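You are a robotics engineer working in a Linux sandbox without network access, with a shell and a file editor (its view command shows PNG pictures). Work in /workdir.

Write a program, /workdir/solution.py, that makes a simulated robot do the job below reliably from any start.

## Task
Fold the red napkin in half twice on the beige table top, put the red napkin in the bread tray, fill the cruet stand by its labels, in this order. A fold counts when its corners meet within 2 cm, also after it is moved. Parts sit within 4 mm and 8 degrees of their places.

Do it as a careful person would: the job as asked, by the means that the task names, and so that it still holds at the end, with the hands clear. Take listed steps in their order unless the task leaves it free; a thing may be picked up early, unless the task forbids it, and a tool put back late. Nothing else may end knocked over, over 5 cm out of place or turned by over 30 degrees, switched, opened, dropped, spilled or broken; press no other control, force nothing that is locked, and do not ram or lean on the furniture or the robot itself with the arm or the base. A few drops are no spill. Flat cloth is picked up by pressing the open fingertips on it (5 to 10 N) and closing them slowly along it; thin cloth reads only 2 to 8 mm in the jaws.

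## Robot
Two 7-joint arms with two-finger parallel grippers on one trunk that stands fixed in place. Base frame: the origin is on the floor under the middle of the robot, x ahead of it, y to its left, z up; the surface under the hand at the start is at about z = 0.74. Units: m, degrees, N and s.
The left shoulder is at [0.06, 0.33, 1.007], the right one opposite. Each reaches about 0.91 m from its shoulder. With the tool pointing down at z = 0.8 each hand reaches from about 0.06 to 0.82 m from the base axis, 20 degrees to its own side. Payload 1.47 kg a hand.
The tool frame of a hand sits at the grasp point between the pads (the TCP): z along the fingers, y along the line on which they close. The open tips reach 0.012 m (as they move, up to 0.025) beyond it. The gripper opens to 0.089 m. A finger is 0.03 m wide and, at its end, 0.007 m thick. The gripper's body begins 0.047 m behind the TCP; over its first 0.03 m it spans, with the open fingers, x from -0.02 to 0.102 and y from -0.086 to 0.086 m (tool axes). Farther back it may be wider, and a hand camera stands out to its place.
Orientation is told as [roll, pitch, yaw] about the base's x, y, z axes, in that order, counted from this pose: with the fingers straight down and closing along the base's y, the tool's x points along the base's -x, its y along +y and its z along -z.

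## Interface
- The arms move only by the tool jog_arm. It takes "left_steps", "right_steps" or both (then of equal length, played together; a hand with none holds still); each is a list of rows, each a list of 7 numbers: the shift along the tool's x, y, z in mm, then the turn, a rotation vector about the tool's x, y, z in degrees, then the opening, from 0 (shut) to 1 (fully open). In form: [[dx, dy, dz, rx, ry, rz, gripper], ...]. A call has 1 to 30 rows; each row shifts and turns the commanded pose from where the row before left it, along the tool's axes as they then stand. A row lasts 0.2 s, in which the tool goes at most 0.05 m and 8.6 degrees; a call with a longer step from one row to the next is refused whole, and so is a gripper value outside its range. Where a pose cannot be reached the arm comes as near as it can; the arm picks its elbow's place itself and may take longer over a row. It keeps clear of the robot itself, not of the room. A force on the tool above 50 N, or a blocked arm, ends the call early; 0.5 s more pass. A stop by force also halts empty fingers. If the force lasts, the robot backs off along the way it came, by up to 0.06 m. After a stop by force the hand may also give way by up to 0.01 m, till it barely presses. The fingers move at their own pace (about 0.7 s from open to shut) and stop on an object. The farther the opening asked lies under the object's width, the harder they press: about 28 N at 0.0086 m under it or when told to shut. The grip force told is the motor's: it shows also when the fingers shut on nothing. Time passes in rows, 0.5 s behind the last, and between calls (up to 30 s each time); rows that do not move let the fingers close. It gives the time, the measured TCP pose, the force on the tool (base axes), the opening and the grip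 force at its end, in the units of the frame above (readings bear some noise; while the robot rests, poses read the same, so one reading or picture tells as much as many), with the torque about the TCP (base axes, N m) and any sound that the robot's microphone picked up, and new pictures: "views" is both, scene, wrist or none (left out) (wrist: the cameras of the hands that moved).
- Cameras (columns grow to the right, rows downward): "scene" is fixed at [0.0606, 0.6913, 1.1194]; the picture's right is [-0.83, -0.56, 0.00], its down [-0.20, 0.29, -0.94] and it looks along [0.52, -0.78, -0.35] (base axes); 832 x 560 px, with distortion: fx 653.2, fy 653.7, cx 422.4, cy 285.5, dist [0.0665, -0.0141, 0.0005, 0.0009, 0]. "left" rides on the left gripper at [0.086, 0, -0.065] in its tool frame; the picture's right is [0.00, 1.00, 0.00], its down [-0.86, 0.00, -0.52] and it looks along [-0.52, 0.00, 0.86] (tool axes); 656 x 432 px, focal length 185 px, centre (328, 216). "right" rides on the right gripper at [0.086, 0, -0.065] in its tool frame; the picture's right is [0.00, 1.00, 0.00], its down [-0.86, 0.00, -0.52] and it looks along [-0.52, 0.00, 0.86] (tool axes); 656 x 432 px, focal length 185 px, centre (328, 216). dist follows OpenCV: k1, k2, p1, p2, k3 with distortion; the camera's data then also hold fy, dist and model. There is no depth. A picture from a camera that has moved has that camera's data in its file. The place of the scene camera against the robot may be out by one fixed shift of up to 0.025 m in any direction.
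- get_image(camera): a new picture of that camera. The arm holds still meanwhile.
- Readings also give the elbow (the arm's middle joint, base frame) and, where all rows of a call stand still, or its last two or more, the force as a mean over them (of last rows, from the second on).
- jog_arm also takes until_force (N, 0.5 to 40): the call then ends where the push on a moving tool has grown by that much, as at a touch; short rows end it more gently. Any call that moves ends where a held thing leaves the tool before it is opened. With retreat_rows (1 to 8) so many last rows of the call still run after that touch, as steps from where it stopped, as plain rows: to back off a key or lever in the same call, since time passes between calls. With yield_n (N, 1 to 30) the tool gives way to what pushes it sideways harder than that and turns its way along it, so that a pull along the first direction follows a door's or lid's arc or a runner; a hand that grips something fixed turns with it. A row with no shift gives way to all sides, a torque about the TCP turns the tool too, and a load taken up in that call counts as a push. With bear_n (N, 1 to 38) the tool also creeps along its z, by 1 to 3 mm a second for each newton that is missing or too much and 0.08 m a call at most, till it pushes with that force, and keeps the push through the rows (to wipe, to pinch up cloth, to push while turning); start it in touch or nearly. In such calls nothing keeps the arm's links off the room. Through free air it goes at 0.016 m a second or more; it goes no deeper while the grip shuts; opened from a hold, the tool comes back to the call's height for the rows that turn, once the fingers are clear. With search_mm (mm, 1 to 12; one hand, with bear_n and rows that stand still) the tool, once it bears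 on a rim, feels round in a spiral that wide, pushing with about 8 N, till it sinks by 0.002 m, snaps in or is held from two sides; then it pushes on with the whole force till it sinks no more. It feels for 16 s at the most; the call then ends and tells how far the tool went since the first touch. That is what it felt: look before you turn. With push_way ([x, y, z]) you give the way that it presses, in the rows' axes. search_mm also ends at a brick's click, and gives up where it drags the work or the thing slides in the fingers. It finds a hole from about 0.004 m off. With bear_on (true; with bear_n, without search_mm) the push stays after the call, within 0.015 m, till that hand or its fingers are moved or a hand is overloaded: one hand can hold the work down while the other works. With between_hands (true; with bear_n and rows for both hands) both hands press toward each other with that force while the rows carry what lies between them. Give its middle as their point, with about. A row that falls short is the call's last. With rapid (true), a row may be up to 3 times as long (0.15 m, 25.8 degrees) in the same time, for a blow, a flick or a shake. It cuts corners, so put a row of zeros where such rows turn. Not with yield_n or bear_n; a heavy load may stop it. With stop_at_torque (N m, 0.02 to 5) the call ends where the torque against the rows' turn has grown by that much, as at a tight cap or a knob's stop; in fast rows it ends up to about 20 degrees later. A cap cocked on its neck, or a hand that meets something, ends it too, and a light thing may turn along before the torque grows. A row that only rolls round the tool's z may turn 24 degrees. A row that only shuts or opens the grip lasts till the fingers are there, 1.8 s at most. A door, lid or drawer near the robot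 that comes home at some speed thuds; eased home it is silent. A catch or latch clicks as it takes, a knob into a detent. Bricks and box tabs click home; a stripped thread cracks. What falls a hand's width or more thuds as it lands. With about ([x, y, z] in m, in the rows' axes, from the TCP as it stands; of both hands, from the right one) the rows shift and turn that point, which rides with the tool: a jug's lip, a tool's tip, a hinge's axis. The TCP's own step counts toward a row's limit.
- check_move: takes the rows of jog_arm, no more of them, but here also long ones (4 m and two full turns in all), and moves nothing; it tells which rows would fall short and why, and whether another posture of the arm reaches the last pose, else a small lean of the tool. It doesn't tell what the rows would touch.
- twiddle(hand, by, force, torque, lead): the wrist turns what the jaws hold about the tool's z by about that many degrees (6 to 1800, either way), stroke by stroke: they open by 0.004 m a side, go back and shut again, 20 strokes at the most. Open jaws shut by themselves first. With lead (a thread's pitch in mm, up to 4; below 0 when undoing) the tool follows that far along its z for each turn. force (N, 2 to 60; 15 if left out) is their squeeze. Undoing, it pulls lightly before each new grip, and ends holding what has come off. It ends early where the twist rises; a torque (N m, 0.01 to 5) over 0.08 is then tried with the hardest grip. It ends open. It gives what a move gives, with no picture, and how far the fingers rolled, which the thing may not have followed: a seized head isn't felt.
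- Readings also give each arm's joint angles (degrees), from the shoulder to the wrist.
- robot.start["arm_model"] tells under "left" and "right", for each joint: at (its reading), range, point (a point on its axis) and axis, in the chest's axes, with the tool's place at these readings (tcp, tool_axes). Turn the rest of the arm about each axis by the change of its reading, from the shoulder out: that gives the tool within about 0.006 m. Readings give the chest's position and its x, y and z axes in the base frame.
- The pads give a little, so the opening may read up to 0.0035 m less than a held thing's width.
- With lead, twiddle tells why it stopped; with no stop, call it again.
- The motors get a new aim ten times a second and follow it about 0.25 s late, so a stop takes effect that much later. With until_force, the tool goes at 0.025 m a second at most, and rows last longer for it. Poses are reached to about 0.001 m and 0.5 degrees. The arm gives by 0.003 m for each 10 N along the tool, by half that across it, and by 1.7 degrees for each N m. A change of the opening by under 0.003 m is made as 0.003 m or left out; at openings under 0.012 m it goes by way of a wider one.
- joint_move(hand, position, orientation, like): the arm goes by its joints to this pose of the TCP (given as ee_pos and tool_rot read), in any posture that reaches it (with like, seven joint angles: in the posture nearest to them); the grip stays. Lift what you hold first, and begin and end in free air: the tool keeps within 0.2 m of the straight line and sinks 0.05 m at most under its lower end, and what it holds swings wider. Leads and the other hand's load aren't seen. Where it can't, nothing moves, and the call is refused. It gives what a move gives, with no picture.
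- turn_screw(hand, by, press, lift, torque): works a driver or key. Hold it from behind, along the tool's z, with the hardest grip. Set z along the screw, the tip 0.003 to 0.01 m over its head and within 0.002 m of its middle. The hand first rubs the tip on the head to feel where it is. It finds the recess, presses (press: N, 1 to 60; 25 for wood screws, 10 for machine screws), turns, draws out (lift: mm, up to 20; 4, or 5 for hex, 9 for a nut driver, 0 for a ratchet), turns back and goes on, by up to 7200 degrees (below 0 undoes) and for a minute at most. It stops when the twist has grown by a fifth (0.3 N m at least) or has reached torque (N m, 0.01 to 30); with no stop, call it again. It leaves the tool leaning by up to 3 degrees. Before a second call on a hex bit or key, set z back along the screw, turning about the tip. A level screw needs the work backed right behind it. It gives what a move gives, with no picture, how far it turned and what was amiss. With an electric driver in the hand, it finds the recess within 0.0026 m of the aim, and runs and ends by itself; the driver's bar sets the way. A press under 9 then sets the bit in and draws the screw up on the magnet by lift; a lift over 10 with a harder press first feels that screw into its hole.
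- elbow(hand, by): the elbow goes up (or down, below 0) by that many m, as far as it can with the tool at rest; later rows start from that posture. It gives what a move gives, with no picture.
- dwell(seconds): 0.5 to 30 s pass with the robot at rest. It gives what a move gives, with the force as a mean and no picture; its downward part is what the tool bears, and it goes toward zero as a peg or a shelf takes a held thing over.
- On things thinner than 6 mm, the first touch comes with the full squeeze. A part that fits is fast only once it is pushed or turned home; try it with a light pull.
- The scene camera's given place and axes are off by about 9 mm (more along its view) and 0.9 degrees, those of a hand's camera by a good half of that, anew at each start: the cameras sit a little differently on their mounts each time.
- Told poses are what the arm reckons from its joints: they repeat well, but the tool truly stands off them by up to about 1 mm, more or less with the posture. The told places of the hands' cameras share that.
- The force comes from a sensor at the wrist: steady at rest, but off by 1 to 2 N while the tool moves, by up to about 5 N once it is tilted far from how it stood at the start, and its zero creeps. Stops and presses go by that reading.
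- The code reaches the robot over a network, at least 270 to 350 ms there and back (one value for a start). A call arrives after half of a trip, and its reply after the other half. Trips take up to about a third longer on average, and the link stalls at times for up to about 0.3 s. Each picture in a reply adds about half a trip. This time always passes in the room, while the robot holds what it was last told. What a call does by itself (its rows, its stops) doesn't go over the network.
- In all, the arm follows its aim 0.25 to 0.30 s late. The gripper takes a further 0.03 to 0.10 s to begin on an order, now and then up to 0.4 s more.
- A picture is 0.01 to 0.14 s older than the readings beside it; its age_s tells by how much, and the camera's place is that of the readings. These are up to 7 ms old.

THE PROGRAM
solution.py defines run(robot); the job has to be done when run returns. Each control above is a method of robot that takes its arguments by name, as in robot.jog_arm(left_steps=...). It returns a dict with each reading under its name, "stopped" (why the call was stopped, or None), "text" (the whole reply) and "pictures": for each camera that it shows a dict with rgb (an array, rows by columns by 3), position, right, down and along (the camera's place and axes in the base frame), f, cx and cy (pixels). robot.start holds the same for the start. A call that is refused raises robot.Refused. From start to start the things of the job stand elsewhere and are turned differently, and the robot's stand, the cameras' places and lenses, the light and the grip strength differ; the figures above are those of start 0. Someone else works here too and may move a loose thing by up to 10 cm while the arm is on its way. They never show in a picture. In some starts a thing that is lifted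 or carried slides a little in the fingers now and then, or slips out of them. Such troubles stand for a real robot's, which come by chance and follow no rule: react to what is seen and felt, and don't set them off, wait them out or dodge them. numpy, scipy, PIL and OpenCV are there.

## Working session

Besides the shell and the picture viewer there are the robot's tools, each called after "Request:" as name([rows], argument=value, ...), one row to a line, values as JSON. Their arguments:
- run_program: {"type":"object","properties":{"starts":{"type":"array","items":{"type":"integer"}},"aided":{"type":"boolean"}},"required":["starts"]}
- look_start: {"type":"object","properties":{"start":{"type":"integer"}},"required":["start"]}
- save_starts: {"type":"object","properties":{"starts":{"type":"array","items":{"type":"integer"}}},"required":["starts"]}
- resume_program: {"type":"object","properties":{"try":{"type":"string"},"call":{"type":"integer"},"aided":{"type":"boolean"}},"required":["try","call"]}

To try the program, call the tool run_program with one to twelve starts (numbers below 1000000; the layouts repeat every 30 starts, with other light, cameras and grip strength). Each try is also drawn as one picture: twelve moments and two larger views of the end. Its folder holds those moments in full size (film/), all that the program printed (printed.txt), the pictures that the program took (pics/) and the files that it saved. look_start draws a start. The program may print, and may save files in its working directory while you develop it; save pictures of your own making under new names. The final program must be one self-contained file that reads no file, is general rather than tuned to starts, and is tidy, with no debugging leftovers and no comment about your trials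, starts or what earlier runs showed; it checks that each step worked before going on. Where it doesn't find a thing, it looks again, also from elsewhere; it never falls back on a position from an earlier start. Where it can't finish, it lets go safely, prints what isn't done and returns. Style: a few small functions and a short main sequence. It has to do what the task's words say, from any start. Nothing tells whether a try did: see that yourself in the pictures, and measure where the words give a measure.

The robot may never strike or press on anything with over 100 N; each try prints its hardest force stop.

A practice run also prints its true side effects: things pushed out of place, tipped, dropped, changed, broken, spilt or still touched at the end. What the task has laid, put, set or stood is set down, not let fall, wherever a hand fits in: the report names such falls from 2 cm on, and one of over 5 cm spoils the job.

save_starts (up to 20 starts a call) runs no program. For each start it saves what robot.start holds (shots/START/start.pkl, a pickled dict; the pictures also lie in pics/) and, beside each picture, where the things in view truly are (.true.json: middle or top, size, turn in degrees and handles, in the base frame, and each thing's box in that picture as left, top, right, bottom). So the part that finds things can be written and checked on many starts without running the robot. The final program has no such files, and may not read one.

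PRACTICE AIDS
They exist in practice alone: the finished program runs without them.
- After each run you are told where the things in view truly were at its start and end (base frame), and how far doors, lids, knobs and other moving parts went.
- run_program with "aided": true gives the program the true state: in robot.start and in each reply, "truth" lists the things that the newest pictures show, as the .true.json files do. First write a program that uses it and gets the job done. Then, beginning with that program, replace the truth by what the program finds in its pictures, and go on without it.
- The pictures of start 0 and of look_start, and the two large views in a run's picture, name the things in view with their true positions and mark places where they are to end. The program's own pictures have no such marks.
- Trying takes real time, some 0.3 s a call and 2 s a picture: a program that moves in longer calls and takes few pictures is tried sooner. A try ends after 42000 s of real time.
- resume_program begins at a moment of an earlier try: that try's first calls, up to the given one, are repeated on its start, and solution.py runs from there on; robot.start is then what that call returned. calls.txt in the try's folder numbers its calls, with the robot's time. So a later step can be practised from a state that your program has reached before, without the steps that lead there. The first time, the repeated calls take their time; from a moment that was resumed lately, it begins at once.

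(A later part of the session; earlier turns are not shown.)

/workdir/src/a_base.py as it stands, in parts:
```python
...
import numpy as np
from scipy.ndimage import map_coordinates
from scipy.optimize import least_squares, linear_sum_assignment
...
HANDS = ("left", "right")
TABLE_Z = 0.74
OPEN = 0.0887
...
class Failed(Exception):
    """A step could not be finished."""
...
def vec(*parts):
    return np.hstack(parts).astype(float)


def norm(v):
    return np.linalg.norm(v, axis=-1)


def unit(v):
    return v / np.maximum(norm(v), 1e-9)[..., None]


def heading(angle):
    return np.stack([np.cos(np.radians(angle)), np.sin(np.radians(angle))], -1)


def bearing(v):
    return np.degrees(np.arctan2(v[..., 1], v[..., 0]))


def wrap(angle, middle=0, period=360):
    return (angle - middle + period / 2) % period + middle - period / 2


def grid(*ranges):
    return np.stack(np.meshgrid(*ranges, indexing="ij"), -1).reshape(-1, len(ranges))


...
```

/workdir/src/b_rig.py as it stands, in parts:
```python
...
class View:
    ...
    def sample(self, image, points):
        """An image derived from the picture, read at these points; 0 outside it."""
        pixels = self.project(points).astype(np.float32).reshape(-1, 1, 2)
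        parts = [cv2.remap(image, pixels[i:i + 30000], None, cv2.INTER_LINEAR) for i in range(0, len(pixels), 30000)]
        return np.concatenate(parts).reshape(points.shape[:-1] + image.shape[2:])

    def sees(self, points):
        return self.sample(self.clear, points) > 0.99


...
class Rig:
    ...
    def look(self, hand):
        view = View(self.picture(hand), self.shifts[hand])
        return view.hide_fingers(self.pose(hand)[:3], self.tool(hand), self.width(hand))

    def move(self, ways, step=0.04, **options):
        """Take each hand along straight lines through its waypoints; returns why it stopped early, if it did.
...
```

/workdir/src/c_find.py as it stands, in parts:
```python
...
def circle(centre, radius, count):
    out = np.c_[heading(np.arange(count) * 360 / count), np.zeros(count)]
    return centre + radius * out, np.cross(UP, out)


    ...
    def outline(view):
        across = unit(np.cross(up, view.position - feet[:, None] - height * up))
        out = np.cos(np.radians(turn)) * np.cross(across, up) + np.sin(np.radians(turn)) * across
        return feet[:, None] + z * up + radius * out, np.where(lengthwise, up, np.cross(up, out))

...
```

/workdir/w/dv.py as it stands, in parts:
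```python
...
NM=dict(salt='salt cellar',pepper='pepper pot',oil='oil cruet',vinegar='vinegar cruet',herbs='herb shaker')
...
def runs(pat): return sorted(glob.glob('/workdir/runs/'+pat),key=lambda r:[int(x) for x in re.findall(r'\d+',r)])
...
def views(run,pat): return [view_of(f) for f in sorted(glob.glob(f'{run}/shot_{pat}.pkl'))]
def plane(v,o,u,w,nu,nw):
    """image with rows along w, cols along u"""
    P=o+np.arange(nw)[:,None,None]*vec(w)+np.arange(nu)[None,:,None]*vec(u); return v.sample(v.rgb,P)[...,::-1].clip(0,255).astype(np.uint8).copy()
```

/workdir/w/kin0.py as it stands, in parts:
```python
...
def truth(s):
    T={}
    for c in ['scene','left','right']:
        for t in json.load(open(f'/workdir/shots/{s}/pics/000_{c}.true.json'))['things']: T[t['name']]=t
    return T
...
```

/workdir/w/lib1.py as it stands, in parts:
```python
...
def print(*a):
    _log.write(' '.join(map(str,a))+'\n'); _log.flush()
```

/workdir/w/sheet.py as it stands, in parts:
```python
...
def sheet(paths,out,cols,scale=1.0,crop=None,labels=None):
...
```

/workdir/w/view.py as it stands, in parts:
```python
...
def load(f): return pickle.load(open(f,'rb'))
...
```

```bash
cd /workdir; cat src/c_find.py src/d_cruets.py src/dev.py w/x1.py w/dv.py mk.sh
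```

```text
# ---------------------------------------------------------------- finding rigid things

SHORT, TALL = 0.062, 0.095
CRUETS = {"salt": SHORT, "pepper": SHORT, "oil": TALL, "vinegar": TALL, "herbs": SHORT}
UP = vec(0, 0, 1)
RING_PITCH, RING_FLOOR, RING_TOP = 0.05, 0.005, 0.025


def edge_score(views, outline):
    """How well outlines follow edges in the views, from 0 to 1; outline(view) gives their points and tangents."""
    total, seen, most = 0, 0, 0
    for view in views:
        points, tangents = outline(view)
        u, v = np.moveaxis(unit(view.project(points + 0.002 * tangents) - view.project(points)), -1, 0)
        uu, uv, vv = np.moveaxis(view.sample(view.slopes, points), -1, 0)
        along = uu * u * u + 2 * uv * u * v + vv * v * v
        rise = np.maximum(np.sqrt(np.abs(uu + vv - along)) - np.sqrt(np.abs(along)), 0)
        weight = view.sees(points)
        total, seen, most = total + (weight * rise / (rise + 0.08)).sum(-1), seen + weight.sum(-1), points.shape[-2]
    return total / np.maximum(seen, 0.8 * most * min(len(views), 2))


def refine(score, guess, steps):
    """Climb from a guess to the nearest top of score; returns the place and its score."""
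    offsets = grid(*[(0, -1, 1, -2, 2)] * len(guess)) * steps
    for scale in (0.5, 0.25, 0.1):
        values = score(guess + scale * offsets)
        guess = guess + scale * offsets[values.argmax()]
    return guess, values.max()


def search(score, middle, reach, steps):
    """The best place within reach of middle, and its score."""
    places = middle + grid(*[np.arange(-r, r + s / 2, s) for r, s in zip(reach, steps)])
    values = np.concatenate([score(places[i:i + 3000]) for i in range(0, len(places), 3000)])
    return max((refine(score, place, steps) for place in places[np.argsort(-values)[:4]]), key=lambda hit: hit[1])


def placed(places, points, directions=False):
    """Points (or directions) of a thing's own frame, for the thing standing at each (x, y, turn)."""
    turned_points = points @ turned(np.outer(places[:, 2], UP)).mT
    return turned_points if directions else turned_points + np.c_[places[:, :2], np.full(len(places), TABLE_Z)][:, None]


def segments(ends, count):
    """Points and tangents along straight lines."""
    ends = np.array(ends, float)
    points = np.linspace(ends[:, 0], ends[:, 1], count, axis=1)
    return points.reshape(-1, 3), unit(ends[:, 1] - ends[:, 0]).repeat(count, 0)


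def circle(centre, radius, count):
    out = np.c_[heading(np.arange(count) * 360 / count), np.zeros(count)]
    return centre + radius * out, np.cross(UP, out)


def find_shape(views, parts, middle, reach, steps):
    """Where a thing with these outline parts stands, as (x, y, turn), and how well it fits there."""
    points, tangents = (np.concatenate(column) for column in zip(*parts))

    def score(places):
        outline = placed(places, points), placed(places, tangents, directions=True)
        return edge_score(views, lambda view: outline)

    return search(score, middle, reach, vec(steps))


def find_table(views):
    """The table's middle, from its near and left edges."""
    edges = segments([[(-0.378, -0.1, 0), (-0.378, 0.34, 0)], [(-0.36, 0.359, 0), (0.1, 0.359, 0)]], 25)
    return find_shape(views, [edges], vec(0.63, 0.02, 0), (0.14, 0.14, 0), (0.003, 0.003, 1))


def find_tray(views, middle, reach):
    sides = [[turned(turn * UP) @ (0.115, y, 0.035) for y in (-0.09, 0.09)] for turn in range(0, 360, 90)]
    return find_shape(views, [segments(sides, 8)], middle, reach, (0.005, 0.005, 3))


def slots(stand, x=0.0, z=RING_FLOOR):
    """The five places along the stand, from left to right."""
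    return placed(stand[None], np.array([(x, RING_PITCH * (2 - i), z) for i in range(5)]))[0]


def find_stand(views, middle, reach):
    """The stand's middle ring and its turn, from the rims of the rings and the frames of the labels."""
    parts = []
    for y in RING_PITCH * np.arange(-2, 3):
        parts.append(circle(vec(0, y, RING_TOP), 0.0185, 8))
        parts.append(segments([[(x, y - 0.014, 0.004), (x, y + 0.014, 0.004)] for x in (-0.023, -0.036)], 2))
        parts.append(segments([[(-0.026, y + s, 0.004), (-0.033, y + s, 0.004)] for s in (-0.0213, 0.0213)], 2))
    return find_shape(views, parts, middle, reach, (0.003, 0.003, 1.5))


def cruet_outline(height, feet, up):
    """The outline of cruets with these feet and axes, as edge_score wants it."""
    if height == SHORT:
        sides, cap, collar = [(0.012, 0.0157), (0.024, 0.016), (0.035, 0.0155), (0.045, 0.0143)], 0.0135, 0.05
    else:
        sides, cap, collar = [(0.02, 0.0158), (0.04, 0.0158), (0.058, 0.0158), (0.087, 0.0085)], 0.0085, 0.08
    marks = [(z, r, turn, 1) for z, r in sides for turn in (-90, 90)]
    marks += [(height - 0.002, cap, turn, 0) for turn in range(0, 360, 36)]
    marks += [(collar, cap, turn, 0) for turn in (-45, 0, 45)]
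    z, radius, turn, lengthwise = np.array(marks).T[..., None]
    up = np.broadcast_to(up, feet.shape)[:, None]

    def outline(view):
        across = unit(np.cross(up, view.position - feet[:, None] - height * up))
        out = np.cos(np.radians(turn)) * np.cross(across, up) + np.sin(np.radians(turn)) * across
        return feet[:, None] + z * up + radius * out, np.where(lengthwise, up, np.cross(up, out))

    return outline


def upright_score(views, height, z=TABLE_Z):
    return lambda places: edge_score(views, cruet_outline(height, np.c_[places, np.full(len(places), z)], UP))


# ---------------------------------------------------------------- cruets

SHORT, TALL, RADIUS = 0.062, 0.095, 0.016
CRUETS = {"salt": SHORT, "pepper": SHORT, "oil": TALL, "vinegar": TALL, "herbs": SHORT}
GRIP_HEIGHT, CARRY_Z, WIDE, LOOSE = 0.047, 0.93, 0.054, 0.040
PLATE = 0.004


class Scene:
    """Where things were last seen; the stand and the tray as (x, y, turn)."""

    def __init__(self, table, stand, tray, cruets):
        self.table, self.stand, self.tray, self.cruets = table, stand, tray, cruets
        self.rings = {}

    def obstacles(self, *but):
        things = {name: box(vec(at, TABLE_Z), (0.004, 0.004, CRUETS[name] - 0.01), rounding=0.013)
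                  for name, at in self.cruets.items()}
        things["stand"] = box(vec(self.stand[:2], TABLE_Z), (0.035, 0.128, 0.025), (0, 0, self.stand[2]))
        things["tray"] = box(vec(self.tray[:2], TABLE_Z), (0.1, 0.1, 0.018), (0, 0, self.tray[2]), 0.018)
        return furniture(self.table) + [thing for name, thing in things.items() if name not in but]


def hold_pose(foot, spin, tilt):
    """Hand poses that hold an upright cruet with its foot at this point."""
    pose = np.c_[np.tile(foot, (len(spin), 1)), spin, np.asarray(tilt)[..., None] * heading(spin)]
    pose[:, :3] += (0, 0, GRIP_HEIGHT) - 0.008 * tool_axes(pose)[..., 2]
    return pose


def best_hold(arm, foot, tilt, opening, boxes, start=None):
    """The roomiest way to hold a cruet there: its merit, the pose, and the posture over it."""
    offset, swing = grid(np.arange(-135, 136, 15), [0] if arm.sign > 0 else [0, -20, -40]).T
    poses = hold_pose(foot, bearing(foot[:2] - arm.shoulder[:2]) + offset, tilt)
    raised = poses.copy()
    raised[:, 2] = CARRY_Z
    (low, low_ok), (high, high_ok) = arm.inverse(poses, swing), arm.inverse(raised, swing)
    way = np.linspace(low, high, 4)
    if start is not None:
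        way = np.concatenate([way, np.linspace(start + 0 * high, high, 12)[2:]])
    room = arm.clearance(way.reshape(-1, 7), opening, boxes).reshape(len(way), -1).min(0)
    merit = np.minimum(room, 0.015) - 1e-4 * abs(tilt) - 2e-5 * np.abs(offset) - 3e-5 * np.abs(swing)
    best = np.where(low_ok & high_ok, merit, -1).argmax()
    return merit[best] if low_ok[best] and high_ok[best] else -1, poses[best], high[best]


def best_hand(rig, scene, name, source, target, in_stand):
    """Merit, hand and tilt of the best way to carry a cruet from source to target."""
    options = []
    for hand, tilt in itertools.product(HANDS, (0, 15, 28, 40)):
        arm = rig.arms[hand]
        if max(norm(source[:2] - arm.shoulder[:2]), norm(target[:2] - arm.shoulder[:2])) < 0.74 + 0.004 * tilt:
            pick = best_hold(arm, source, tilt, WIDE, scene.obstacles(name))[0]
            place = best_hold(arm, target, tilt, LOOSE, scene.obstacles(name, "stand" if in_stand else None))[0]
            options.append((min(pick, place) + 0.1 * max(pick, place), hand, tilt))
    return max(options, default=(-1, None, 0))


# ================================================================ DEV
import os, re, pickle, time, traceback
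np.set_printoptions(precision=3, suppress=True, linewidth=170)
START = int(re.findall(r'start(\d+)', os.getcwd())[-1]) if 'start' in os.getcwd() else -1
TRUTH = {}
_log = open('log.txt', 'a') if START >= 0 else None
_t0 = time.time()
def log(*a):
    if _log: _log.write(' '.join(map(str, a)) + '\n'); _log.flush()
class Spy:
    def __init__(s, robot):
        s.r = robot; s.start = robot.start; s.Refused = robot.Refused; s.n = 0; s.calls = 0; s.last = robot.start; s.tag = ''; s.take(robot.start); s.rig = None
    def take(s, o):
        tr = o.get('truth')
        if tr:
            for t in (tr['things'] if isinstance(tr, dict) else tr): TRUTH[t['name']] = t
        if 'left_ee_pos' in o: s.last = o
    def __getattr__(s, name):
        def f(**kw):
            s.calls += 1
            try: o = getattr(s.r, name)(**kw)
            except s.Refused as e:
                log('REFUSED', name, str(e)[:200]); raise
            s.take(o)
            if o.get('stopped'): log(f'  #{s.calls} t{o.get("time")} STOP', o['stopped'][:90])
            if name != 'get_image':
                m = re.findall(r'(?:sound|heard|thud|click)[^\n]*', o.get('text', ''))
                if m: log(f'  #{s.calls} SOUND', m)
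            for h, p in (o.get('pictures') or {}).items():
                pickle.dump(dict(pic=p, truth=dict(TRUTH), last={k: v for k, v in s.last.items() if k not in ('pictures', 'arm_model')},
                                 shift=s.rig.shifts.get(h) if s.rig else None), open(f'shot_{s.calls:03d}_{h}_{s.tag}.pkl', 'wb'))
            return o
        return f
def say(rig, hand, tag=''):
    o = rig.reading
    log(f"#{rig.robot.calls} t{o['time']} wall{time.time()-_t0:.0f} {tag} {hand}", rig.pose(hand), 'q', rig.joints(hand).round(), 'F', o[hand + '_wrist_force'], 'w', o[hand + '_grip_width'])
def devrig(robot):
    spy = Spy(robot); rig = Rig(spy); spy.rig = rig; return rig
NM=dict(salt='salt cellar',pepper='pepper pot',oil='oil cruet',vinegar='vinegar cruet',herbs='herb shaker')
def tpos(n): return vec(TRUTH[NM[n]]['centre'][:2])
def tinfo(n): t=TRUTH[NM[n]]; return t['centre'],t['tilt'],t['foot_top_z']
SURVEY={'left':[(-.12,.13,1.02,90,0,15),(.0,-.03,1.0,90,0,15),(-.08,.18,1.02,0,15,0)],'right':[(-.12,-.15,1.02,-90,0,-15),(.0,-.04,1.0,-90,0,-15),(-.08,-.18,1.02,0,15,0)]}
def carry(rig,sc,n,tg,in_stand):
    spy=rig.robot
    src=vec(tpos(n),TABLE_Z); m,h,tilt=best_hand(rig,sc,n,src,tg,in_stand); arm=rig.arms[h]
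    rig.rest([x for x in HANDS if x!=h][0])
    for k in range(3):
        src=vec(tpos(n),TABLE_Z); sc.cruets[n]=src[:2]
        m1,pose,q=best_hold(arm,src,tilt,WIDE,sc.obstacles(n),rig.joints(h)); log(n,h,tilt,'merit',round(m,3),round(m1,3),'q',q.round())
        if rig.swing_to(h,q): return False
        say(rig,h,'over'); spy.tag=n+'-over'; rig.look(h)
        if norm(tpos(n)-src[:2])<.003: break
        log('MOVED',src,tpos(n))
    rig.move({h:dict(to=vec(pose[:2],TABLE_Z+CRUETS[n]+.045,pose[3:]),opening=WIDE)}); spy.tag=n+'-low'; rig.look(h)
    if norm(tpos(n)-src[:2])>.003: log('MOVED LATE',src,tpos(n)); rig.move({h:dict(z=CARRY_Z)}); return False
    if rig.move({h:dict(to=pose)},until_force=4): say(rig,h,'touch'); rig.move({h:dict(z=CARRY_Z)}); return False
    rig.move({h:dict(opening=0)}); say(rig,h,'grip'); spy.tag=n+'-grip'; rig.look(h); log(tinfo(n))
    st=rig.move({h:dict(z=CARRY_Z)},step=.025); spy.tag=n+'-held'; rig.look(h); say(rig,h,'held'); log(tinfo(n))
    if st or rig.width(h)<.02: log('LOST'); rig.move({h:dict(opening=OPEN)}); return False
    m2,pose,q=best_hold(arm,tg,tilt,LOOSE,sc.obstacles(n,'stand'),rig.joints(h)); log('place merit',round(m2,3),'q',q.round())
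    st=rig.swing_to(h,q); spy.tag=n+'-above'; rig.look(h); log(tinfo(n))
    if st or rig.width(h)<.02: log('LOST'); rig.move({h:dict(opening=OPEN)}); return False
    st=rig.move({h:dict(to=pose+(0,0,.04,0,0,0))},step=.025); spy.tag=n+'-hover'; rig.look(h); say(rig,h,'hover'); log(tinfo(n),tg)
    pose[:2]+=rig.pose(h)[:2]-tpos(n)-(pose[:2]-tg[:2])+(heading(START*77+len(n)*50)*[0,.002,.003,.004][START%4] if in_stand else 0)
    rig.move({h:dict(to=pose+(0,0,.033,0,0,0))})
    rig.move({h:dict(to=pose-(0,0,.008,0,0,0))},until_force=3,step=.003); say(rig,h,'down'); log('dz',round(rig.pose(h)[2]-pose[2],4))
    if rig.pose(h)[2]-pose[2]>.01:
        rig.move({h:dict(rows=3)},bear_n=6,search_mm=6,push_way=(rig.tool(h).T@(0,0,-1)).tolist()); say(rig,h,'search'); log(rig.reading['text'][:300]); log('dz',round(rig.pose(h)[2]-pose[2],4))
    rig.move({h:dict(opening=LOOSE)}); rig.move({h:[dict(z=CARRY_Z),dict(opening=OPEN)]},step=.025); spy.tag=n+'-done'; rig.look(h); log('END',n,tinfo(n),'err',(tpos(n)-tg[:2]).round(4))
    sc.cruets[n]=tpos(n); return True
def run(robot):
    rig=devrig(robot); spy=rig.robot
    try:
        rig.travel('left',vec(.40,.22,1.1,-90,0,0)); say(rig,'left'); spy.tag='first'; rig.look('left')
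        T=vec(TRUTH['beige table top']['top'][:2]); F=furniture(T)
        rig.rest('right'); say(rig,'right','rest'); spy.tag='survey'
        for h in HANDS:
            for p in SURVEY[h]: rig.travel(h,vec(p)+vec(T,0,0,0,0),F); rig.look(h); say(rig,h,'survey')
            rig.rest(h)
        tr=TRUTH['bread tray']; st=vec(TRUTH['cruet stand']['centre'][:2])
        sc=Scene(T,vec(st,0),vec(tr['centre'][:2],tr['yaw']),{n:tpos(n) for n in NM})
        for i,n in enumerate(CRUETS):
            for k in range(2):
                st=vec(TRUTH['cruet stand']['centre'][:2]); tg=vec(st+(.009,.1-.05*i),TABLE_Z+PLATE)
                if TRUTH[NM[n]]['tilt']>10: break
                if best_hand(rig,sc,n,vec(tpos(n),TABLE_Z),tg,True)[0]<-.02: log('NO PLAN',n); break
                if carry(rig,sc,n,tg,True): break
        for h in HANDS: rig.rest(h)
    except Exception: log(traceback.format_exc())
import sys,glob,pickle,re,time;sys.path.insert(0,'/workdir/w')
import os
SRC=[f for f in sorted(glob.glob('/workdir/src/[a-h]_*.py'))]
exec(''.join(open(f).read() for f in SRC))
from sheet import sheet
np.set_printoptions(precision=3,suppress=True,linewidth=200)
NM=dict(salt='salt cellar',pepper='pepper pot',oil='oil cruet',vinegar='vinegar cruet',herbs='herb shaker')
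C0=np.array([.086,0,-.065]); _a=np.radians(31.1); A0=np.array([[0,1,0],[-np.cos(_a),0,-np.sin(_a)],[-np.sin(_a),0,np.cos(_a)]]).T
def load(f): return pickle.load(open(f,'rb'))
def runs(pat): return sorted(glob.glob('/workdir/runs/'+pat),key=lambda r:[int(x) for x in re.findall(r'\d+',r)])
def frame(pic):
    v=View(pic); tool=v.axes@A0.T; return v.position-tool@C0,tool
def shift_of(run,h):
    f=f'{run}/shift_{h}.npy'
    if not os.path.exists(f):
        pics=[d['pic'] for d in map(load,sorted(glob.glob(f'{run}/shot_*_{h}_*.pkl'))) if d['last'][h+'_grip_width']>.088][:6]
        np.save(f,calibrate(pics,*frame(pics[-1])))
    return np.load(f)
def view_of(f):
    d=load(f); h=f.split('/')[-1].split('_')[2]; tcp,tool=frame(d['pic']); w=d['last'][h+'_grip_width']
    v=View(d['pic'],shift_of(os.path.dirname(f),h)).hide_fingers(tcp,tool,w); v.truth=d['truth']; v.last=d['last']; v.hand=h; v.tcp=tcp; v.tool=tool; v.name=f.split('start')[-1].replace('/shot','')[:-4]; return v
def views(run,pat): return [view_of(f) for f in sorted(glob.glob(f'{run}/shot_{pat}.pkl'))]
def plane(v,o,u,w,nu,nw):
    """image with rows along w, cols along u"""
    P=o+np.arange(nw)[:,None,None]*vec(w)+np.arange(nu)[None,:,None]*vec(u); return v.sample(v.rgb,P)[...,::-1].clip(0,255).astype(np.uint8).copy()
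#!/bin/sh
cd /workdir; cat src/[a-h]_*.py src/dev.py w/$1.py > solution.py; python3 -c "import solution" && wc -l solution.py
```

```bash
cd /workdir; cat w/lib1.py w/e2.py | head -150; ls runs/005_start15 runs/004_start1 runs/006_start0 | head -100; cat w/view.py w/sheet.py
```

```text
import numpy as np, cv2, pickle, time, os, re
from scipy.spatial.transform import Rotation as Rot
np.set_printoptions(precision=3,suppress=True,linewidth=170)
R0=np.diag([-1.,1.,-1.]); FULL=0.0887; ZT=0.74
SH={'left':np.array([.06,.33,1.007]),'right':np.array([.06,-.33,1.007])}
START=int(re.findall(r'start(\d+)',os.getcwd())[-1]) if 'start' in os.getcwd() else -1
def V(*a): return np.hstack(a).astype(float)
def unit(v): return v/np.linalg.norm(v)
def dirv(a): return np.array([np.cos(np.radians(a)),np.sin(np.radians(a))])
def az(v): return np.degrees(np.arctan2(v[1],v[0]))
def wrap(a,c=0,p=360): return (a-c+p/2)%p+c-p/2
def orient(spin,lx=0,ly=0):
    """spin: azimuth of camera side; (lx,ly): degrees that the fingers lean toward +x,+y"""
    return Rot.from_rotvec(np.radians([ly,-lx,0])).as_matrix()@Rot.from_euler('z',spin+180,degrees=True).as_matrix()@R0
class Bot:
    def __init__(s,robot):
        s.r=robot; s.last=robot.start; s.n=0; s.truth={}; s.t0=time.time()
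        s.grip={h:min(FULL,robot.start[h+'_grip_width']) if robot.start[h+'_grip_force']<10 else 0 for h in SH}
        s.take(robot.start)
    def take(s,o):
        if 'left_ee_pos' in o: s.last=o
        tr=o.get('truth')
        if tr:
            for t in (tr['things'] if isinstance(tr,dict) else tr): s.truth[t['name']]=t
        if o.get('stopped'): print('STOPPED',o['stopped'][:110])
        return o
    def R(s,h): return Rot.from_euler('xyz',s.last[h+'_tool_rot'],degrees=True).as_matrix()@R0
    def pose(s,h):
        p=np.array(s.last[h+'_ee_pos']); R=s.R(h); z=R[:,2]
        lean=np.degrees(np.arccos(min(1,-z[2])))*z[:2]/max(1e-9,np.hypot(*z[:2]))
        x=Rot.from_rotvec(np.radians([-lean[1],lean[0],0])).apply(R[:,0])
        j7=s.last[h+'_joint angles'][6]*(1 if h=='left' else -1)
        return V(p,wrap(az(x),az(p-SH[h])+j7),lean,s.grip[h])
    def go(s,left=None,right=None,step=0.04,turn=8,rest=0,**kw):
        """waypoints: dict(p=,z=,spin=,lean=,w=,n=)"""
        ways={h:(w if isinstance(w,list) else [w]) for h,w in(('left',left),('right',right)) if w}
        cur={h:s.pose(h) for h in ways}; path={h:[cur[h]] for h in ways}
        for i in range(max(map(len,ways.values()))):
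            nxt={};k=1
            for h,w in ways.items():
                a=cur[h].copy(); d=w[i] if i<len(w) else {}
                if 'p' in d: a[:len(d['p'])]=d['p']
                if 'd' in d: a[:3]+=d['d']
                if 'z' in d: a[2]=d['z']
                if 'spin' in d: a[3]=d['spin']
                if 'lean' in d: a[4:6]=d['lean']
                if 'w' in d: a[6]=d['w']
                e=a-cur[h]; nxt[h]=a
                k=max(k,d.get('n',1),int(np.ceil(np.linalg.norm(e[:3])/step)),int(np.ceil((abs(e[3])+np.hypot(*e[4:6]))/turn)))
            for h in ways: path[h]+=[cur[h]+(nxt[h]-cur[h])*(j+1)/k for j in range(k)]
            cur=nxt
        rows={}
        for h,P in path.items():
            P+=[P[-1]]*rest
            Rs=[orient(*a[3:6]) for a in P]
            rows[h]=[[*map(float,Rs[j].T@(P[j+1][:3]-P[j][:3])*1000),*map(float,Rot.from_matrix(Rs[j].T@Rs[j+1]).as_rotvec(degrees=True)),float(np.clip(P[j+1][6]/FULL,0,1))] for j in range(len(P)-1)]
        n=len(next(iter(rows.values())))
        for i in range(0,n,30):
            o=s.take(s.r.jog_arm(**{h+'_steps':rows[h][i:i+30] for h in rows},**kw))
            for h in rows: s.grip[h]=rows[h][min(n,i+30)-1][6]*FULL
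            if o['stopped']: break
        if not kw:
            for h in ways:
                e=s.pose(h)-cur[h]
                if np.linalg.norm(e[:3])>0.004 or np.abs(e[3:6]).max()>2: print('SHORT',h,cur[h],e,s.last[h+'_joint angles'])
        return o
    def shot(s,cam,tag=''):
        o=s.take(s.r.get_image(camera=cam)); p=o['pictures'][cam]
        pickle.dump(dict(pic=p,truth=dict(s.truth),last={k:v for k,v in s.last.items() if k not in('pictures',)}),open(f'shot_{s.n:03d}_{cam}_{tag}.pkl','wb')); s.n+=1
        return p
    def say(s,h,tag=''):
        o=s.last; print(f"{tag} t{o['time']} wall{time.time()-s.t0:.0f} {h}",s.pose(h)[:6],'F',o[h+'_wrist_force'],'w',o[h+'_grip_width'])
    def corners(s): return np.array(s.truth['red napkin']['own_corners'])
    def nap(s,tag=''):
        n=s.truth['red napkin']; print(tag,'own',n['own_corners'],'open',n['lies_open'],'top',n['top_z'])
    def pinch(s,h,xy,spin,w=0.035,force=6,rows=6,lean=(0,0)):
        s.go(**{h:[dict(p=V(xy,0.83),spin=spin,w=w,lean=lean),dict(z=ZT+0.028,n=3)]})
        s.go(**{h:dict(w=0,n=rows)},bear_n=force); s.say(h,'pinch')
_log=open('log.txt','a')
def print(*a):
    _log.write(' '.join(map(str,a))+'\n'); _log.flush()
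def run(robot):
    b=Bot(robot); T=np.array(b.truth['beige table top']['top'][:2]); rel=lambda x,y,z: V(T+[x,y],z)
    K=b.corners(); c=np.array(b.truth['red napkin']['centre'])
    b.go(left=dict(p=V(c[0]+.03,c[1]+.03,0.95),spin=0),right=dict(p=rel(-.27,-.2,0.98),spin=0)); b.shot('left','heap')
    k=K[0]; d=unit((c-k)[:2]); sp=wrap(az(-d),0,180)
    b.pinch('left',k[:2]+0.012*d,sp,w=0.04)
    b.go(left=[dict(p=V(k[:2]+.03*d,0.88)),dict(p=rel(-.22,.10,1.10)),dict(p=rel(-.25,.05,1.25))],right=dict(p=rel(-.27,-.2,0.96),spin=-90,lean=(0,35)),step=0.03,rest=5); b.say('left','up')
    b.shot('right','hang'); b.nap('hang')
    b.go(left=dict(spin=sp+90),rest=3); b.shot('right','hang'); b.nap('hang')
    b.go(left=[dict(p=rel(-.25,.03,1.19)),dict(p=rel(-.25,.10,1.10)),dict(p=rel(-.24,.34,0.88))],right=dict(p=rel(-.25,-.05,0.93),spin=-90,lean=(0,0)),step=0.025); b.say('left','laid')
    b.shot('right','kite'); b.shot('left','kite'); b.nap('kite')
    K=b.corners(); k=K[2]; d=unit(b.pose('left')[:2]-k[:2])
    b.pinch('right',k[:2]+0.015*d,-90,w=0.04); b.shot('right','pinched')
    b.go(left=dict(p=rel(-.14,.33,1.06),spin=90),right=dict(p=rel(-.14,-.02,1.06)),step=0.03)
    b.go(right=dict(d=(0,-.08,0)),until_force=3); b.say('right','taut'); b.say('left','taut')
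    b.shot('right','tent'); b.shot('scene','tent'); b.nap('tent')
    b.go(right=dict(d=(0,.01,0)))
    W=[dict(z=1.0),dict(d=(-.17,0,-.21))]
    b.go(left=W,right=W,step=0.02)
    b.go(left=[dict(w=0.05,n=3),dict(z=0.95,w=FULL)]); b.go(left=dict(p=rel(-.2,.2,1.0)))
    b.shot('left','tri'); b.shot('right','tri'); b.nap('tri'); b.say('left','end')
runs/004_start1:
calls.txt
film
film.png
pics
printed.txt
shot_000_left_heap.pkl
shot_001_right_hang.pkl
shot_002_right_hang.pkl
shot_003_right_kite.pkl
shot_004_left_kite.pkl
shot_005_right_pinched.pkl
shot_006_right_tent.pkl
shot_007_scene_tent.pkl
shot_008_left_tri.pkl
shot_009_right_tri.pkl
solution.py

runs/005_start15:
calls.txt
film
film.png
pics
printed.txt
shot_000_left_r.pkl
shot_001_left_r.pkl
shot_002_left_r.pkl
shot_003_left_r.pkl
solution.py

runs/006_start0:
cal_left.npy
cal_right.npy
calls.txt
film
film.png
fin_left.npy
fin_right.npy
log.txt
pics
printed.txt
shift_left.npy
shift_right.npy
shot_000_left_s.pkl
shot_001_left_s.pkl
shot_002_left_s.pkl
shot_003_left_s.pkl
shot_004_left_s.pkl
shot_005_left_s.pkl
shot_006_right_s.pkl
shot_007_right_s.pkl
shot_008_right_s.pkl
shot_009_right_s.pkl
shot_010_right_s.pkl
solution.py
import sys,glob,pickle,re,numpy as np,cv2
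sys.path.insert(0,'/workdir/w')
from sheet import sheet
def proj(p,X):
    d=np.atleast_2d(X)-p['position']; z=d@p['along']
    return np.c_[p['cx']+p['f']*(d@p['right'])/z,p['cy']+p['f']*(d@p['down'])/z]
def topdown(p,x0,x1,y0,y1,res=0.001,z=0.741):
    xs=np.arange(x1,x0,-res); ys=np.arange(y1,y0,-res)
    X,Y=np.meshgrid(xs,ys,indexing='ij'); uv=proj(p,np.c_[X.ravel(),Y.ravel(),np.full(X.size,z)]).astype(np.float32)
    return cv2.remap(p['rgb'],uv[:,0].reshape(X.shape),uv[:,1].reshape(X.shape),cv2.INTER_CUBIC)
def load(f): return pickle.load(open(f,'rb'))
def draw(f,top=False,mark=True):
    d=load(f); p=d['pic']; K=np.array(d['truth']['red napkin']['own_corners']) if 'red napkin' in d['truth'] else np.zeros((0,3))
    if top:
        T=d['truth'].get('beige table top',{}).get('top') or d['T']; x1,y1=T[0]+.05,T[1]+.40
        im=topdown(p,T[0]-.42,x1,T[1]-.12,y1)[...,::-1].copy()
        C=p['position']; G=C+(K-C)*((0.741-C[2])/(K[:,2:]-C[2])); uv=np.c_[(y1-G[:,1])*1000,(x1-G[:,0])*1000]
    else: im=p['rgb'][...,::-1].copy(); uv=proj(p,K) if len(K) else []
    if mark:
        for i,u in enumerate(uv):
            if abs(u).max()<3000: u=tuple(int(a) for a in u); cv2.circle(im,u,5,(255,255,0),1); cv2.putText(im,str(i),(u[0]+6,u[1]),0,0.5,(255,255,0),1)
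    return im
if __name__=='__main__':
    cols=int(sys.argv[1]); scale=float(sys.argv[2]); ims=[];lab=[]
    for run in sorted(glob.glob('/workdir/runs/'+sys.argv[3]),key=lambda r:[int(x) for x in re.findall(r'\d+',r)]):
        for pat in sys.argv[4:]:
            top=pat.startswith('T:'); pat=pat[2:] if top else pat
            fs=sorted(glob.glob(run+'/shot_'+pat+'.pkl'))
            for f in fs: ims.append(draw(f,top)); lab.append(run.split('start')[-1]+' '+f.split('shot_')[-1][:-4])
            if not fs: ims.append(np.zeros((10,10,3),np.uint8)); lab.append('')
    sheet(ims,'/workdir/w/a.jpg',cols,scale,labels=lab)
import cv2,sys,numpy as np
def sheet(paths,out,cols,scale=1.0,crop=None,labels=None):
    ims=[]
    for i,p in enumerate(paths):
        im=cv2.imread(p) if isinstance(p,str) else p
        if crop: im=im[crop[1]:crop[3],crop[0]:crop[2]]
        im=cv2.resize(im,None,fx=scale,fy=scale,interpolation=cv2.INTER_AREA if scale<1 else cv2.INTER_CUBIC)
        im=im.copy()
        if labels: cv2.putText(im,str(labels[i]),(4,16),0,0.55,(255,255,0),2)
        ims.append(im)
    h=max(i.shape[0] for i in ims); w=max(i.shape[1] for i in ims)
    rows=(len(ims)+cols-1)//cols
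    S=np.zeros((rows*h,cols*w,3),np.uint8)
    for k,im in enumerate(ims):
        S[k//cols*h:k//cols*h+im.shape[0],k%cols*w:k%cols*w+im.shape[1]]=im
    cv2.imwrite(out,S)
```

View /workdir/start0/pics/000_scene.png

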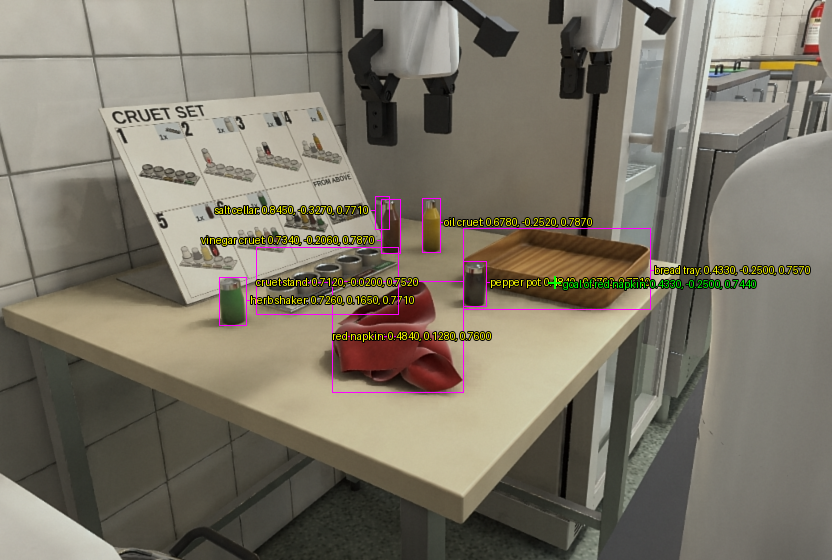

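```bash
cd /workdir; python3 w/view.py 4 0.7 '004_*' 'T:*heap' 'T:*right_kite' '*scene_tent' 'T:*left_tri'; python3 - <<'E'
import json,glob
import pickle
d=pickle.load(open('runs/004_start1/shot_000_left_heap.pkl','rb'))
print(json.dumps(d['truth']['red napkin']))
print(json.dumps(d['truth']['bread tray']))
E
```

```text
{"name": "red napkin", "centre": [0.507, 0.167, 0.759], "corners": [[0.452, 0.267, 0.752], [0.509, 0.045, 0.756], [0.603, 0.084, 0.741], [0.569, 0.255, 0.752]], "top_z": 0.794, "own_corners": [[0.457, 0.264, 0.741], [0.476, 0.171, 0.741], [0.603, 0.084, 0.741], [0.451, 0.238, 0.762]], "lies_open": 0.22}
{"name": "bread tray", "centre": [0.439, -0.19, 0.757], "size": [0.235, 0.235, 0.035], "yaw": -84.0, "tilt": 0, "foot_top_z": [0.74, 0.775]}
```

View /workdir/w/a.jpg

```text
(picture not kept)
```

```bash
cd /workdir; cat w/kin0.py | head -30; python3 - <<'E'
exec(open('w/dv.py').read())
from kin0 import truth
for s in range(30):
    t=truth(s); T=vec(t['beige table top']['top'][:2]); 
    print(s,T.round(2),'nap',(vec(t['red napkin']['centre'][:2])-T).round(2),'tray',(vec(t['bread tray']['centre'][:2])-T).round(2),' '.join(f"{n[:2]}({(t[NM[n]]['centre'][0]-T[0]):.2f},{(t[NM[n]]['centre'][1]-T[1]):.2f})" for n in NM if NM[n] in t and t[NM[n]]['centre'][0]-T[0]<.07 and t[NM[n]]['centre'][1]-T[1]>-.12))
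E
```

```text
import numpy as np,pickle,json
from scipy.spatial.transform import Rotation as Rot
def fk(m,q,chest=np.array([0,0,1.007])):
    R=np.eye(3);t=np.zeros(3);P=[];A=[]
    for p,a,d in zip(np.array(m['point']),np.array(m['axis']),np.radians(np.array(q)-m['at'])):
        P.append(R@p+t+chest);A.append(R@a)
        S=Rot.from_rotvec(a/np.linalg.norm(a)*d).as_matrix()
        t=t+R@(p-S@p);R=R@S
    return R@m['tcp']+t+chest,R@np.array(m['tool_axes']).T,np.array(P),np.array(A)
def truth(s):
    T={}
    for c in ['scene','left','right']:
        for t in json.load(open(f'/workdir/shots/{s}/pics/000_{c}.true.json'))['things']: T[t['name']]=t
    return T
def start(s): return pickle.load(open(f'/workdir/shots/{s}/start.pkl','rb'))
0 [ 0.66 -0.05] nap [-0.18  0.18] tray [-0.23 -0.2 ] pe(-0.18,-0.02) he(0.07,0.22)
1 [0.66 0.  ] nap [-0.15  0.17] tray [-0.22 -0.19] sa(-0.05,0.00) vi(-0.04,-0.09)
2 [0.61 0.05] nap [-0.12  0.07] tray [-0.21 -0.14] 
3 [ 0.66 -0.05] nap [-0.19  0.14] tray [-0.2  -0.21] sa(-0.10,-0.04) he(-0.05,0.20)
4 [0.66 0.  ] nap [-0.12  0.12] tray [-0.24 -0.2 ] he(-0.04,0.28)
5 [ 0.71 -0.05] nap [-0.17  0.1 ] tray [-0.19 -0.15] he(-0.04,0.01)
6 [ 0.66 -0.05] nap [-0.18  0.13] tray [-0.22 -0.18] vi(-0.03,-0.01) he(-0.11,0.28)
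7 [ 0.66 -0.05] nap [-0.14  0.15] tray [-0.21 -0.2 ] sa(-0.04,0.03) pe(-0.04,-0.08)
8 [ 0.66 -0.05] nap [-0.21  0.12] tray [-0.22 -0.2 ] sa(-0.06,-0.09) he(0.02,0.24)
9 [0.66 0.  ] nap [-0.18  0.07] tray [-0.22 -0.2 ] vi(-0.12,-0.03) he(-0.04,0.19)
10 [0.66 0.  ] nap [-0.18  0.08] tray [-0.24 -0.2 ] he(-0.02,0.32)
11 [ 0.61 -0.05] nap [-0.18  0.12] tray [-0.17 -0.2 ] he(-0.04,0.10)
12 [ 0.71 -0.05] nap [-0.11  0.17] tray [-0.2  -0.22] sa(-0.03,-0.04) pe(-0.03,0.07) he(0.05,0.22)
13 [0.56 0.  ] nap [-0.11  0.17] tray [-0.14 -0.21] sa(-0.05,-0.04) he(-0.03,0.28)
14 [0.56 0.  ] nap [-0.17  0.08] tray [-0.18 -0.21] pe(-0.06,-0.04) he(0.01,0.25)
15 [0.66 0.05] nap [-0.17  0.13] tray [-0.23 -0.2 ] pe(-0.04,-0.05)
16 [0.56 0.  ] nap [-0.09  0.06] tray [-0.23 -0.18] he(-0.07,0.30)Traceback (most recent call last):
  File "<stdin>", line 5, in <module>
KeyError: 'bread tray'
```

```bash
cd /workdir; python3 - <<'E'
exec(open('w/dv.py').read())
from kin0 import truth
for s in range(17,30):
    t=truth(s); T=vec(t['beige table top']['top'][:2]); 
    print(s,T.round(2),'nap',(vec(t['red napkin']['centre'][:2])-T).round(2),'tray',(vec(t['bread tray']['centre'][:2])-T).round(2) if 'bread tray' in t else None,' '.join(f"{n[:2]}({(t[NM[n]]['centre'][0]-T[0]):.2f},{(t[NM[n]]['centre'][1]-T[1]):.2f})" for n in NM if NM[n] in t and t[NM[n]]['centre'][0]-T[0]<.07 and t[NM[n]]['centre'][1]-T[1]>-.12))
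E
cat w/v1.py w/v2.py w/v3.py
```

```text
17 [0.71 0.05] nap [-0.16  0.14] tray None sa(-0.03,-0.00) pe(-0.03,-0.06) he(-0.01,0.21)
18 [ 0.61 -0.05] nap [-0.2   0.15] tray [-0.2  -0.19] pe(0.02,0.21) he(-0.10,0.26)
19 [ 0.61 -0.05] nap [-0.1   0.17] tray [-0.22 -0.17] 
20 [0.56 0.  ] nap [-0.18  0.12] tray None vi(-0.04,-0.02)
21 [0.66 0.  ] nap [-0.14  0.18] tray [-0.23 -0.16] he(-0.06,-0.00)
22 [0.71 0.1 ] nap [-0.12  0.17] tray [-0.24 -0.13] pe(-0.07,-0.02) he(-0.03,0.26)
23 [0.61 0.  ] nap [-0.12  0.11] tray [-0.22 -0.18] vi(-0.06,-0.01)
24 [ 0.71 -0.05] nap [-0.16  0.13] tray [-0.23 -0.21] sa(-0.04,-0.07) pe(-0.04,0.02) he(0.02,0.22)
25 [ 0.61 -0.05] nap [-0.18  0.15] tray [-0.23 -0.18] pe(-0.03,0.08) vi(-0.06,-0.05)
26 [0.66 0.  ] nap [-0.19  0.14] tray [-0.24 -0.18] vi(-0.02,-0.12) he(-0.02,0.12)
exec(open('w/dv.py').read())
for run in runs('007*'):
    F=views(run,'*first'); S=views(run,'*survey'); tr=S[-1].truth; T=vec(tr['beige table top']['top'][:2]); t0=time.time()
    a,sa=find_table(F); t1=time.time()
    b,sb=find_stand([S[2],S[5]],vec(T+(.06,.03),0),(.04,.04,6)); t2=time.time()
    c,sc=find_tray([S[3],S[5]],vec(T+(-.19,-.18),0),(.08,.08,42)); t3=time.time()
    print(run[9:],'table',((a-vec(T,0))*(1000,1000,1)).round(1),round(sa,2),'stand',((b-vec(T+(.061,.03),0))*(1000,1000,1)).round(1),round(sb,2),'tray',((c-vec(tr['bread tray']['centre'][:2],wrap(tr['bread tray']['yaw'],0,90)))*(1000,1000,1)).round(1),round(sc,2),np.round([t1-t0,t2-t1,t3-t2],1))
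exec(open('w/dv.py').read())
ES={'above':[],'hover':[]};EC={'over':[],'low':[]}
for run in runs('007*'):
    for n,k in NM.items():
        for tag in ES:
            for v in views(run,f'*{n}-{tag}'):
                t=v.truth['cruet stand']; g=vec(t['centre'][:2],t['yaw']+90); g[:2]+=.009*heading(g[2]); i=list(NM).index(n)
                b,s=find_stand([v],g+(.002,-.001,.5),(.012,.012,3)); e=(slots(b)[i]-slots(g)[i])[:2]*1000; ES[tag].append([*e,s])
                if norm(e)>3.5 or s<.4: print(v.name,e.round(1),round(s,2),(b-g)[2].round(1))
        for tag in EC:
            for v in views(run,f'*{n}-{tag}'):
                t=v.truth[k]; g=vec(t['centre'][:2])
                b,s=search(upright_score([v],CRUETS[n]),g+.001,(.03,.03),vec(.002,.002)); e=(b-g)*1000; EC[tag].append([*e,s,e@unit(v.tool[:2,0]),e@v.tool[:2,1]])
                if norm(e)>3 or s<.35: print(v.name,e.round(1),round(s,2))
for D in(ES,EC):
    for k,v in D.items(): print(k,len(v),np.median(v,0),np.std(np.clip(v,-5,5),0))
exec(open('w/dv.py').read())
def crop(v,c,r,k=4):
    u=v.project(c).astype(int); im=cv2.warpAffine((v.rgb*(.6+.4*v.clear[...,None]))[...,::-1].astype(np.uint8),np.array([[k,0,-k*(u[0]-r)],[0,k,-k*(u[1]-r)]],float),(2*r*k,2*r*k),flags=cv2.INTER_CUBIC)
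    def put(P,col):
        for p in v.project(P): cv2.circle(im,tuple(int(a) for a in((p-u+r)*k)),2,col,-1)
    return im,put
ims=[];lab=[]
for s,pat,n in [(5,'021*','salt'),(5,'026*','salt'),(5,'044*','pepper'),(17,'063*','oil'),(25,'021*','salt'),(26,'041*','pepper'),(20,'021*','salt'),(19,'096*','herbs'),(0,'021*','salt'),(27,'024*','salt')]:
    v=views(f'runs/007_start{s}',pat)[0]; g=vec(v.truth[NM[n]]['centre'][:2]); b,sc=search(upright_score([v],CRUETS[n]),g+.001,(.03,.03),vec(.002,.002))
    im,put=crop(v,vec(g,.78),45)
    put(cruet_outline(CRUETS[n],vec(g,.74)[None],UP)(v)[0][0],(0,255,0)); put(cruet_outline(CRUETS[n],vec(b,.74)[None],UP)(v)[0][0],(0,0,255)); ims.append(im); lab.append(v.name)
for s,pat in [(0,'104*'),(26,'106*'),(19,'107*'),(20,'064*'),(1,'029*')]:
    v=views(f'runs/007_start{s}',pat)[0]; t=v.truth['cruet stand']; g=vec(t['centre'][:2],t['yaw']+90); g[:2]+=.009*heading(g[2])
    im,put=crop(v,slots(g)[3],90,2)
    for y in RING_PITCH*np.arange(-2,3):
        put(placed(g[None],circle(vec(0,y,.025),.0185,16)[0])[0],(0,255,0)); put(placed(g[None],np.array([(x,y+s,.004) for x in(-.023,-.036) for s in(-.0213,.0213)]))[0],(0,0,255))
    ims.append(im); lab.append(v.name)
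sheet(ims,'w/a.jpg',5,1,labels=lab)Traceback (most recent call last):
  File "<stdin>", line 4, in <module>
KeyError: 'beige table top'
```

```bash
cd /workdir; cat > src/e_napkin.py <<'E'


# ---------------------------------------------------------------- seeing the napkin

SIDE = 0.32
SPREAD_AT = vec(-0.175, 0.17)


def left_of(v):
    return np.stack([-v[..., 1], v[..., 0]], -1)


def redness(view):
    return cv2.GaussianBlur(view.tones @ np.float32([1, -2, 1]), (0, 0), 0.7)


class Napkin:
    """The napkin's outline where all views agree on it, anticlockwise with a point every 2 mm."""

    def __init__(self, views, middle, z=TABLE_Z + 0.002):
        cells = grid(*[np.arange(-0.3, 0.3, 0.001)] * 2) + middle
        points = np.c_[cells, np.full(len(cells), z)]
        seen = np.array([view.sees(points) for view in views])
        red = np.array([view.sample(redness(view), points) for view in views]) > 0.25
        mask = ((red | ~seen).all(0) & seen.any(0)).reshape(600, 600).astype(np.uint8)
        mask = cv2.morphologyEx(mask, cv2.MORPH_OPEN, np.ones((3, 3)))
        contours = cv2.findContours(mask, cv2.RETR_EXTERNAL, cv2.CHAIN_APPROX_NONE)[0]
        contour = max(contours, key=cv2.contourArea, default=np.zeros((1, 1, 2), np.int32))
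        self.area = cv2.contourArea(contour) * 1e-6 / SIDE ** 2
        if self.area < 0.08:
            raise Failed("the napkin is not in sight")
        line = gaussian_filter1d(cells[0] + 0.001 * contour[:, 0, ::-1], 1.5, axis=0, mode="wrap")
        run = np.r_[0, np.cumsum(norm(np.diff(line, axis=0)))]
        self.outline = np.stack([np.interp(np.arange(0, run[-1], 0.002), run, part) for part in line.T], 1)

    def at(self, index):
        return self.outline[index % len(self.outline)]

    def angles(self, span):
        """The inner angle at every point of the outline, measured over span points each way."""
        ahead, back = (np.roll(self.outline, shift, 0) - self.outline for shift in (-span, span))
        return (bearing(back) - bearing(ahead)) % 360

    def tips(self):
        angles = self.angles(12)
        return np.flatnonzero((angles == minimum_filter1d(angles, 31, mode="wrap")) & (angles < 135))

    def straight_run(self, tip, way):
        """For how many points the outline runs nearly straight on from a tip."""
        points = self.at(tip + way * np.arange(166)) - self.at(tip)
        bulge = np.tril(np.abs(left_of(unit(points)) @ points.T)).max(1)
        return int(np.argmax(np.r_[bulge > 0.004 + 0.03 * norm(points), True])) - 1

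    def corners(self):
        """The four outermost corners, anticlockwise from the near right one."""
        turn = wrap(cv2.minAreaRect(np.float32(1000 * self.outline))[2], 0, 90)
        found = []
        for index in (self.outline @ heading(turn + vec(-135, -45, 45, 135)).T).argmax(0):
            lines = [(self.at(index + way * np.arange(4, 11)).mean(0), self.at(index + way * np.arange(11, 18)).mean(0))
                     for way in (-1, 1)]
            normals = np.array([left_of(unit(b - a)) for a, b in lines])
            crossing = np.linalg.lstsq(normals, [n @ a for n, (a, b) in zip(normals, lines)])[0]
            found.append(crossing if norm(crossing - self.at(index)) < 0.008 else self.at(index))
        return np.array(found)


def look_at_napkin(rig, middle):
    rig.move({"left": dict(to=vec(middle + (0, 0.1), 1.03, 90, 0, 0), opening=OPEN),
              "right": dict(to=vec(middle - (0, 0.1), 1.03, -90, 0, 0), opening=OPEN)})
    return Napkin([rig.look(hand) for hand in HANDS], middle)
E
sed -i 's/from scipy.ndimage import map_coordinates/from scipy.ndimage import gaussian_filter1d, map_coordinates, minimum_filter1d/' src/a_base.py
cat > w/n1.py <<'E'
exec(open('w/dv.py').read())
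def drawn(n,views,mid,K=None,res=.001):
    ims=[plane(v,vec(mid+.25,.742),(0,-res,0),(-res,0,0),int(.5/res),int(.5/res)) for v in views]
    im=np.mean(ims,0).astype(np.uint8); px=lambda p:tuple(int(a) for a in ((mid+.25-p[:2])/res)[::-1])
    cv2.polylines(im,[np.array([px(p) for p in n.outline])],True,(255,0,0),1)
    for t in n.tips():
        cv2.circle(im,px(n.at(t)),4,(0,255,0),-1); cv2.putText(im,f'{n.angles(12)[t]:.0f}/{n.angles(4)[t]:.0f}',px(n.at(t)),0,.45,(0,0,0),1)
    if K is not None:
        for i,k in enumerate(K): cv2.putText(im,str(i),px(k),0,.5,(255,255,0),2)
    return im,px
if __name__=='__main__':
  ims=[];lab=[]
  for run in runs('007*'):
    S=views(run,'*survey'); tr=S[-1].truth; T=vec(tr['beige table top']['top'][:2]); mid=T+SPREAD_AT
    V=[S[0],S[2],S[4]]; t0=time.time(); n=Napkin(V,mid); P=np.c_[n.outline,np.full(len(n.outline),.742)]
    c=n.outline.mean(0); print(run[9:],round(time.time()-t0,2),round(n.area,2),[(round(float(np.median(v.sample(redness(v),np.c_[c+.5*(n.outline-c),P[:,2]]))),2),round(float(np.median(v.sample(redness(v),np.c_[c+1.5*(n.outline-c),P[:,2]]))),2)) for v in V], np.sign(np.sum(left_of(n.outline-c)*np.roll(n.outline-c,-1,0))))
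    ims.append(drawn(n,V,mid,np.array(tr['red napkin']['own_corners']))[0][60:440,60:440]); lab.append(run[9:])
  sheet(ims,'w/a.jpg',4,1,labels=lab)
E
python3 w/n1.py
```

```text
runs/007_start0 0.18 0.2 [(0.77, -0.09), (0.77, -0.1), (-0.02, -0.1)] 1.0
runs/007_start1 0.1 0.23 [(0.77, -0.1), (0.78, -0.08), (0.75, -0.08)] 1.0
runs/007_start5 0.1 0.3 [(0.68, -0.1), (0.7, -0.1), (0.47, -0.1)] 1.0
runs/007_start10 0.11 0.2 [(0.71, -0.1), (0.75, -0.11), (0.65, -0.12)] 1.0
runs/007_start12 0.1 0.22 [(0.75, -0.09), (0.72, -0.09), (0.59, -0.14)] 1.0
runs/007_start17 0.13 0.17 [(0.74, -0.09), (0.68, -0.09), (0.74, -0.07)] 1.0
runs/007_start19 0.11 0.23 [(0.77, -0.09), (0.77, -0.08), (0.63, -0.05)] 1.0
runs/007_start20 0.16 0.21 [(0.55, -0.08), (0.63, -0.08), (0.55, -0.12)] 1.0
runs/007_start22 0.13 0.22 [(0.7, -0.09), (0.64, -0.09), (0.69, -0.09)] 1.0
runs/007_start25 0.1 0.22 [(0.73, -0.09), (0.66, -0.09), (0.01, -0.08)] 1.0
runs/007_start26 0.15 0.21 [(0.63, -0.06), (0.64, -0.06), (0.02, -0.07)] 1.0
runs/007_start27 0.12 0.17 [(0.72, -0.11), (0.65, -0.1), (0.65, -0.13)] 1.0
```

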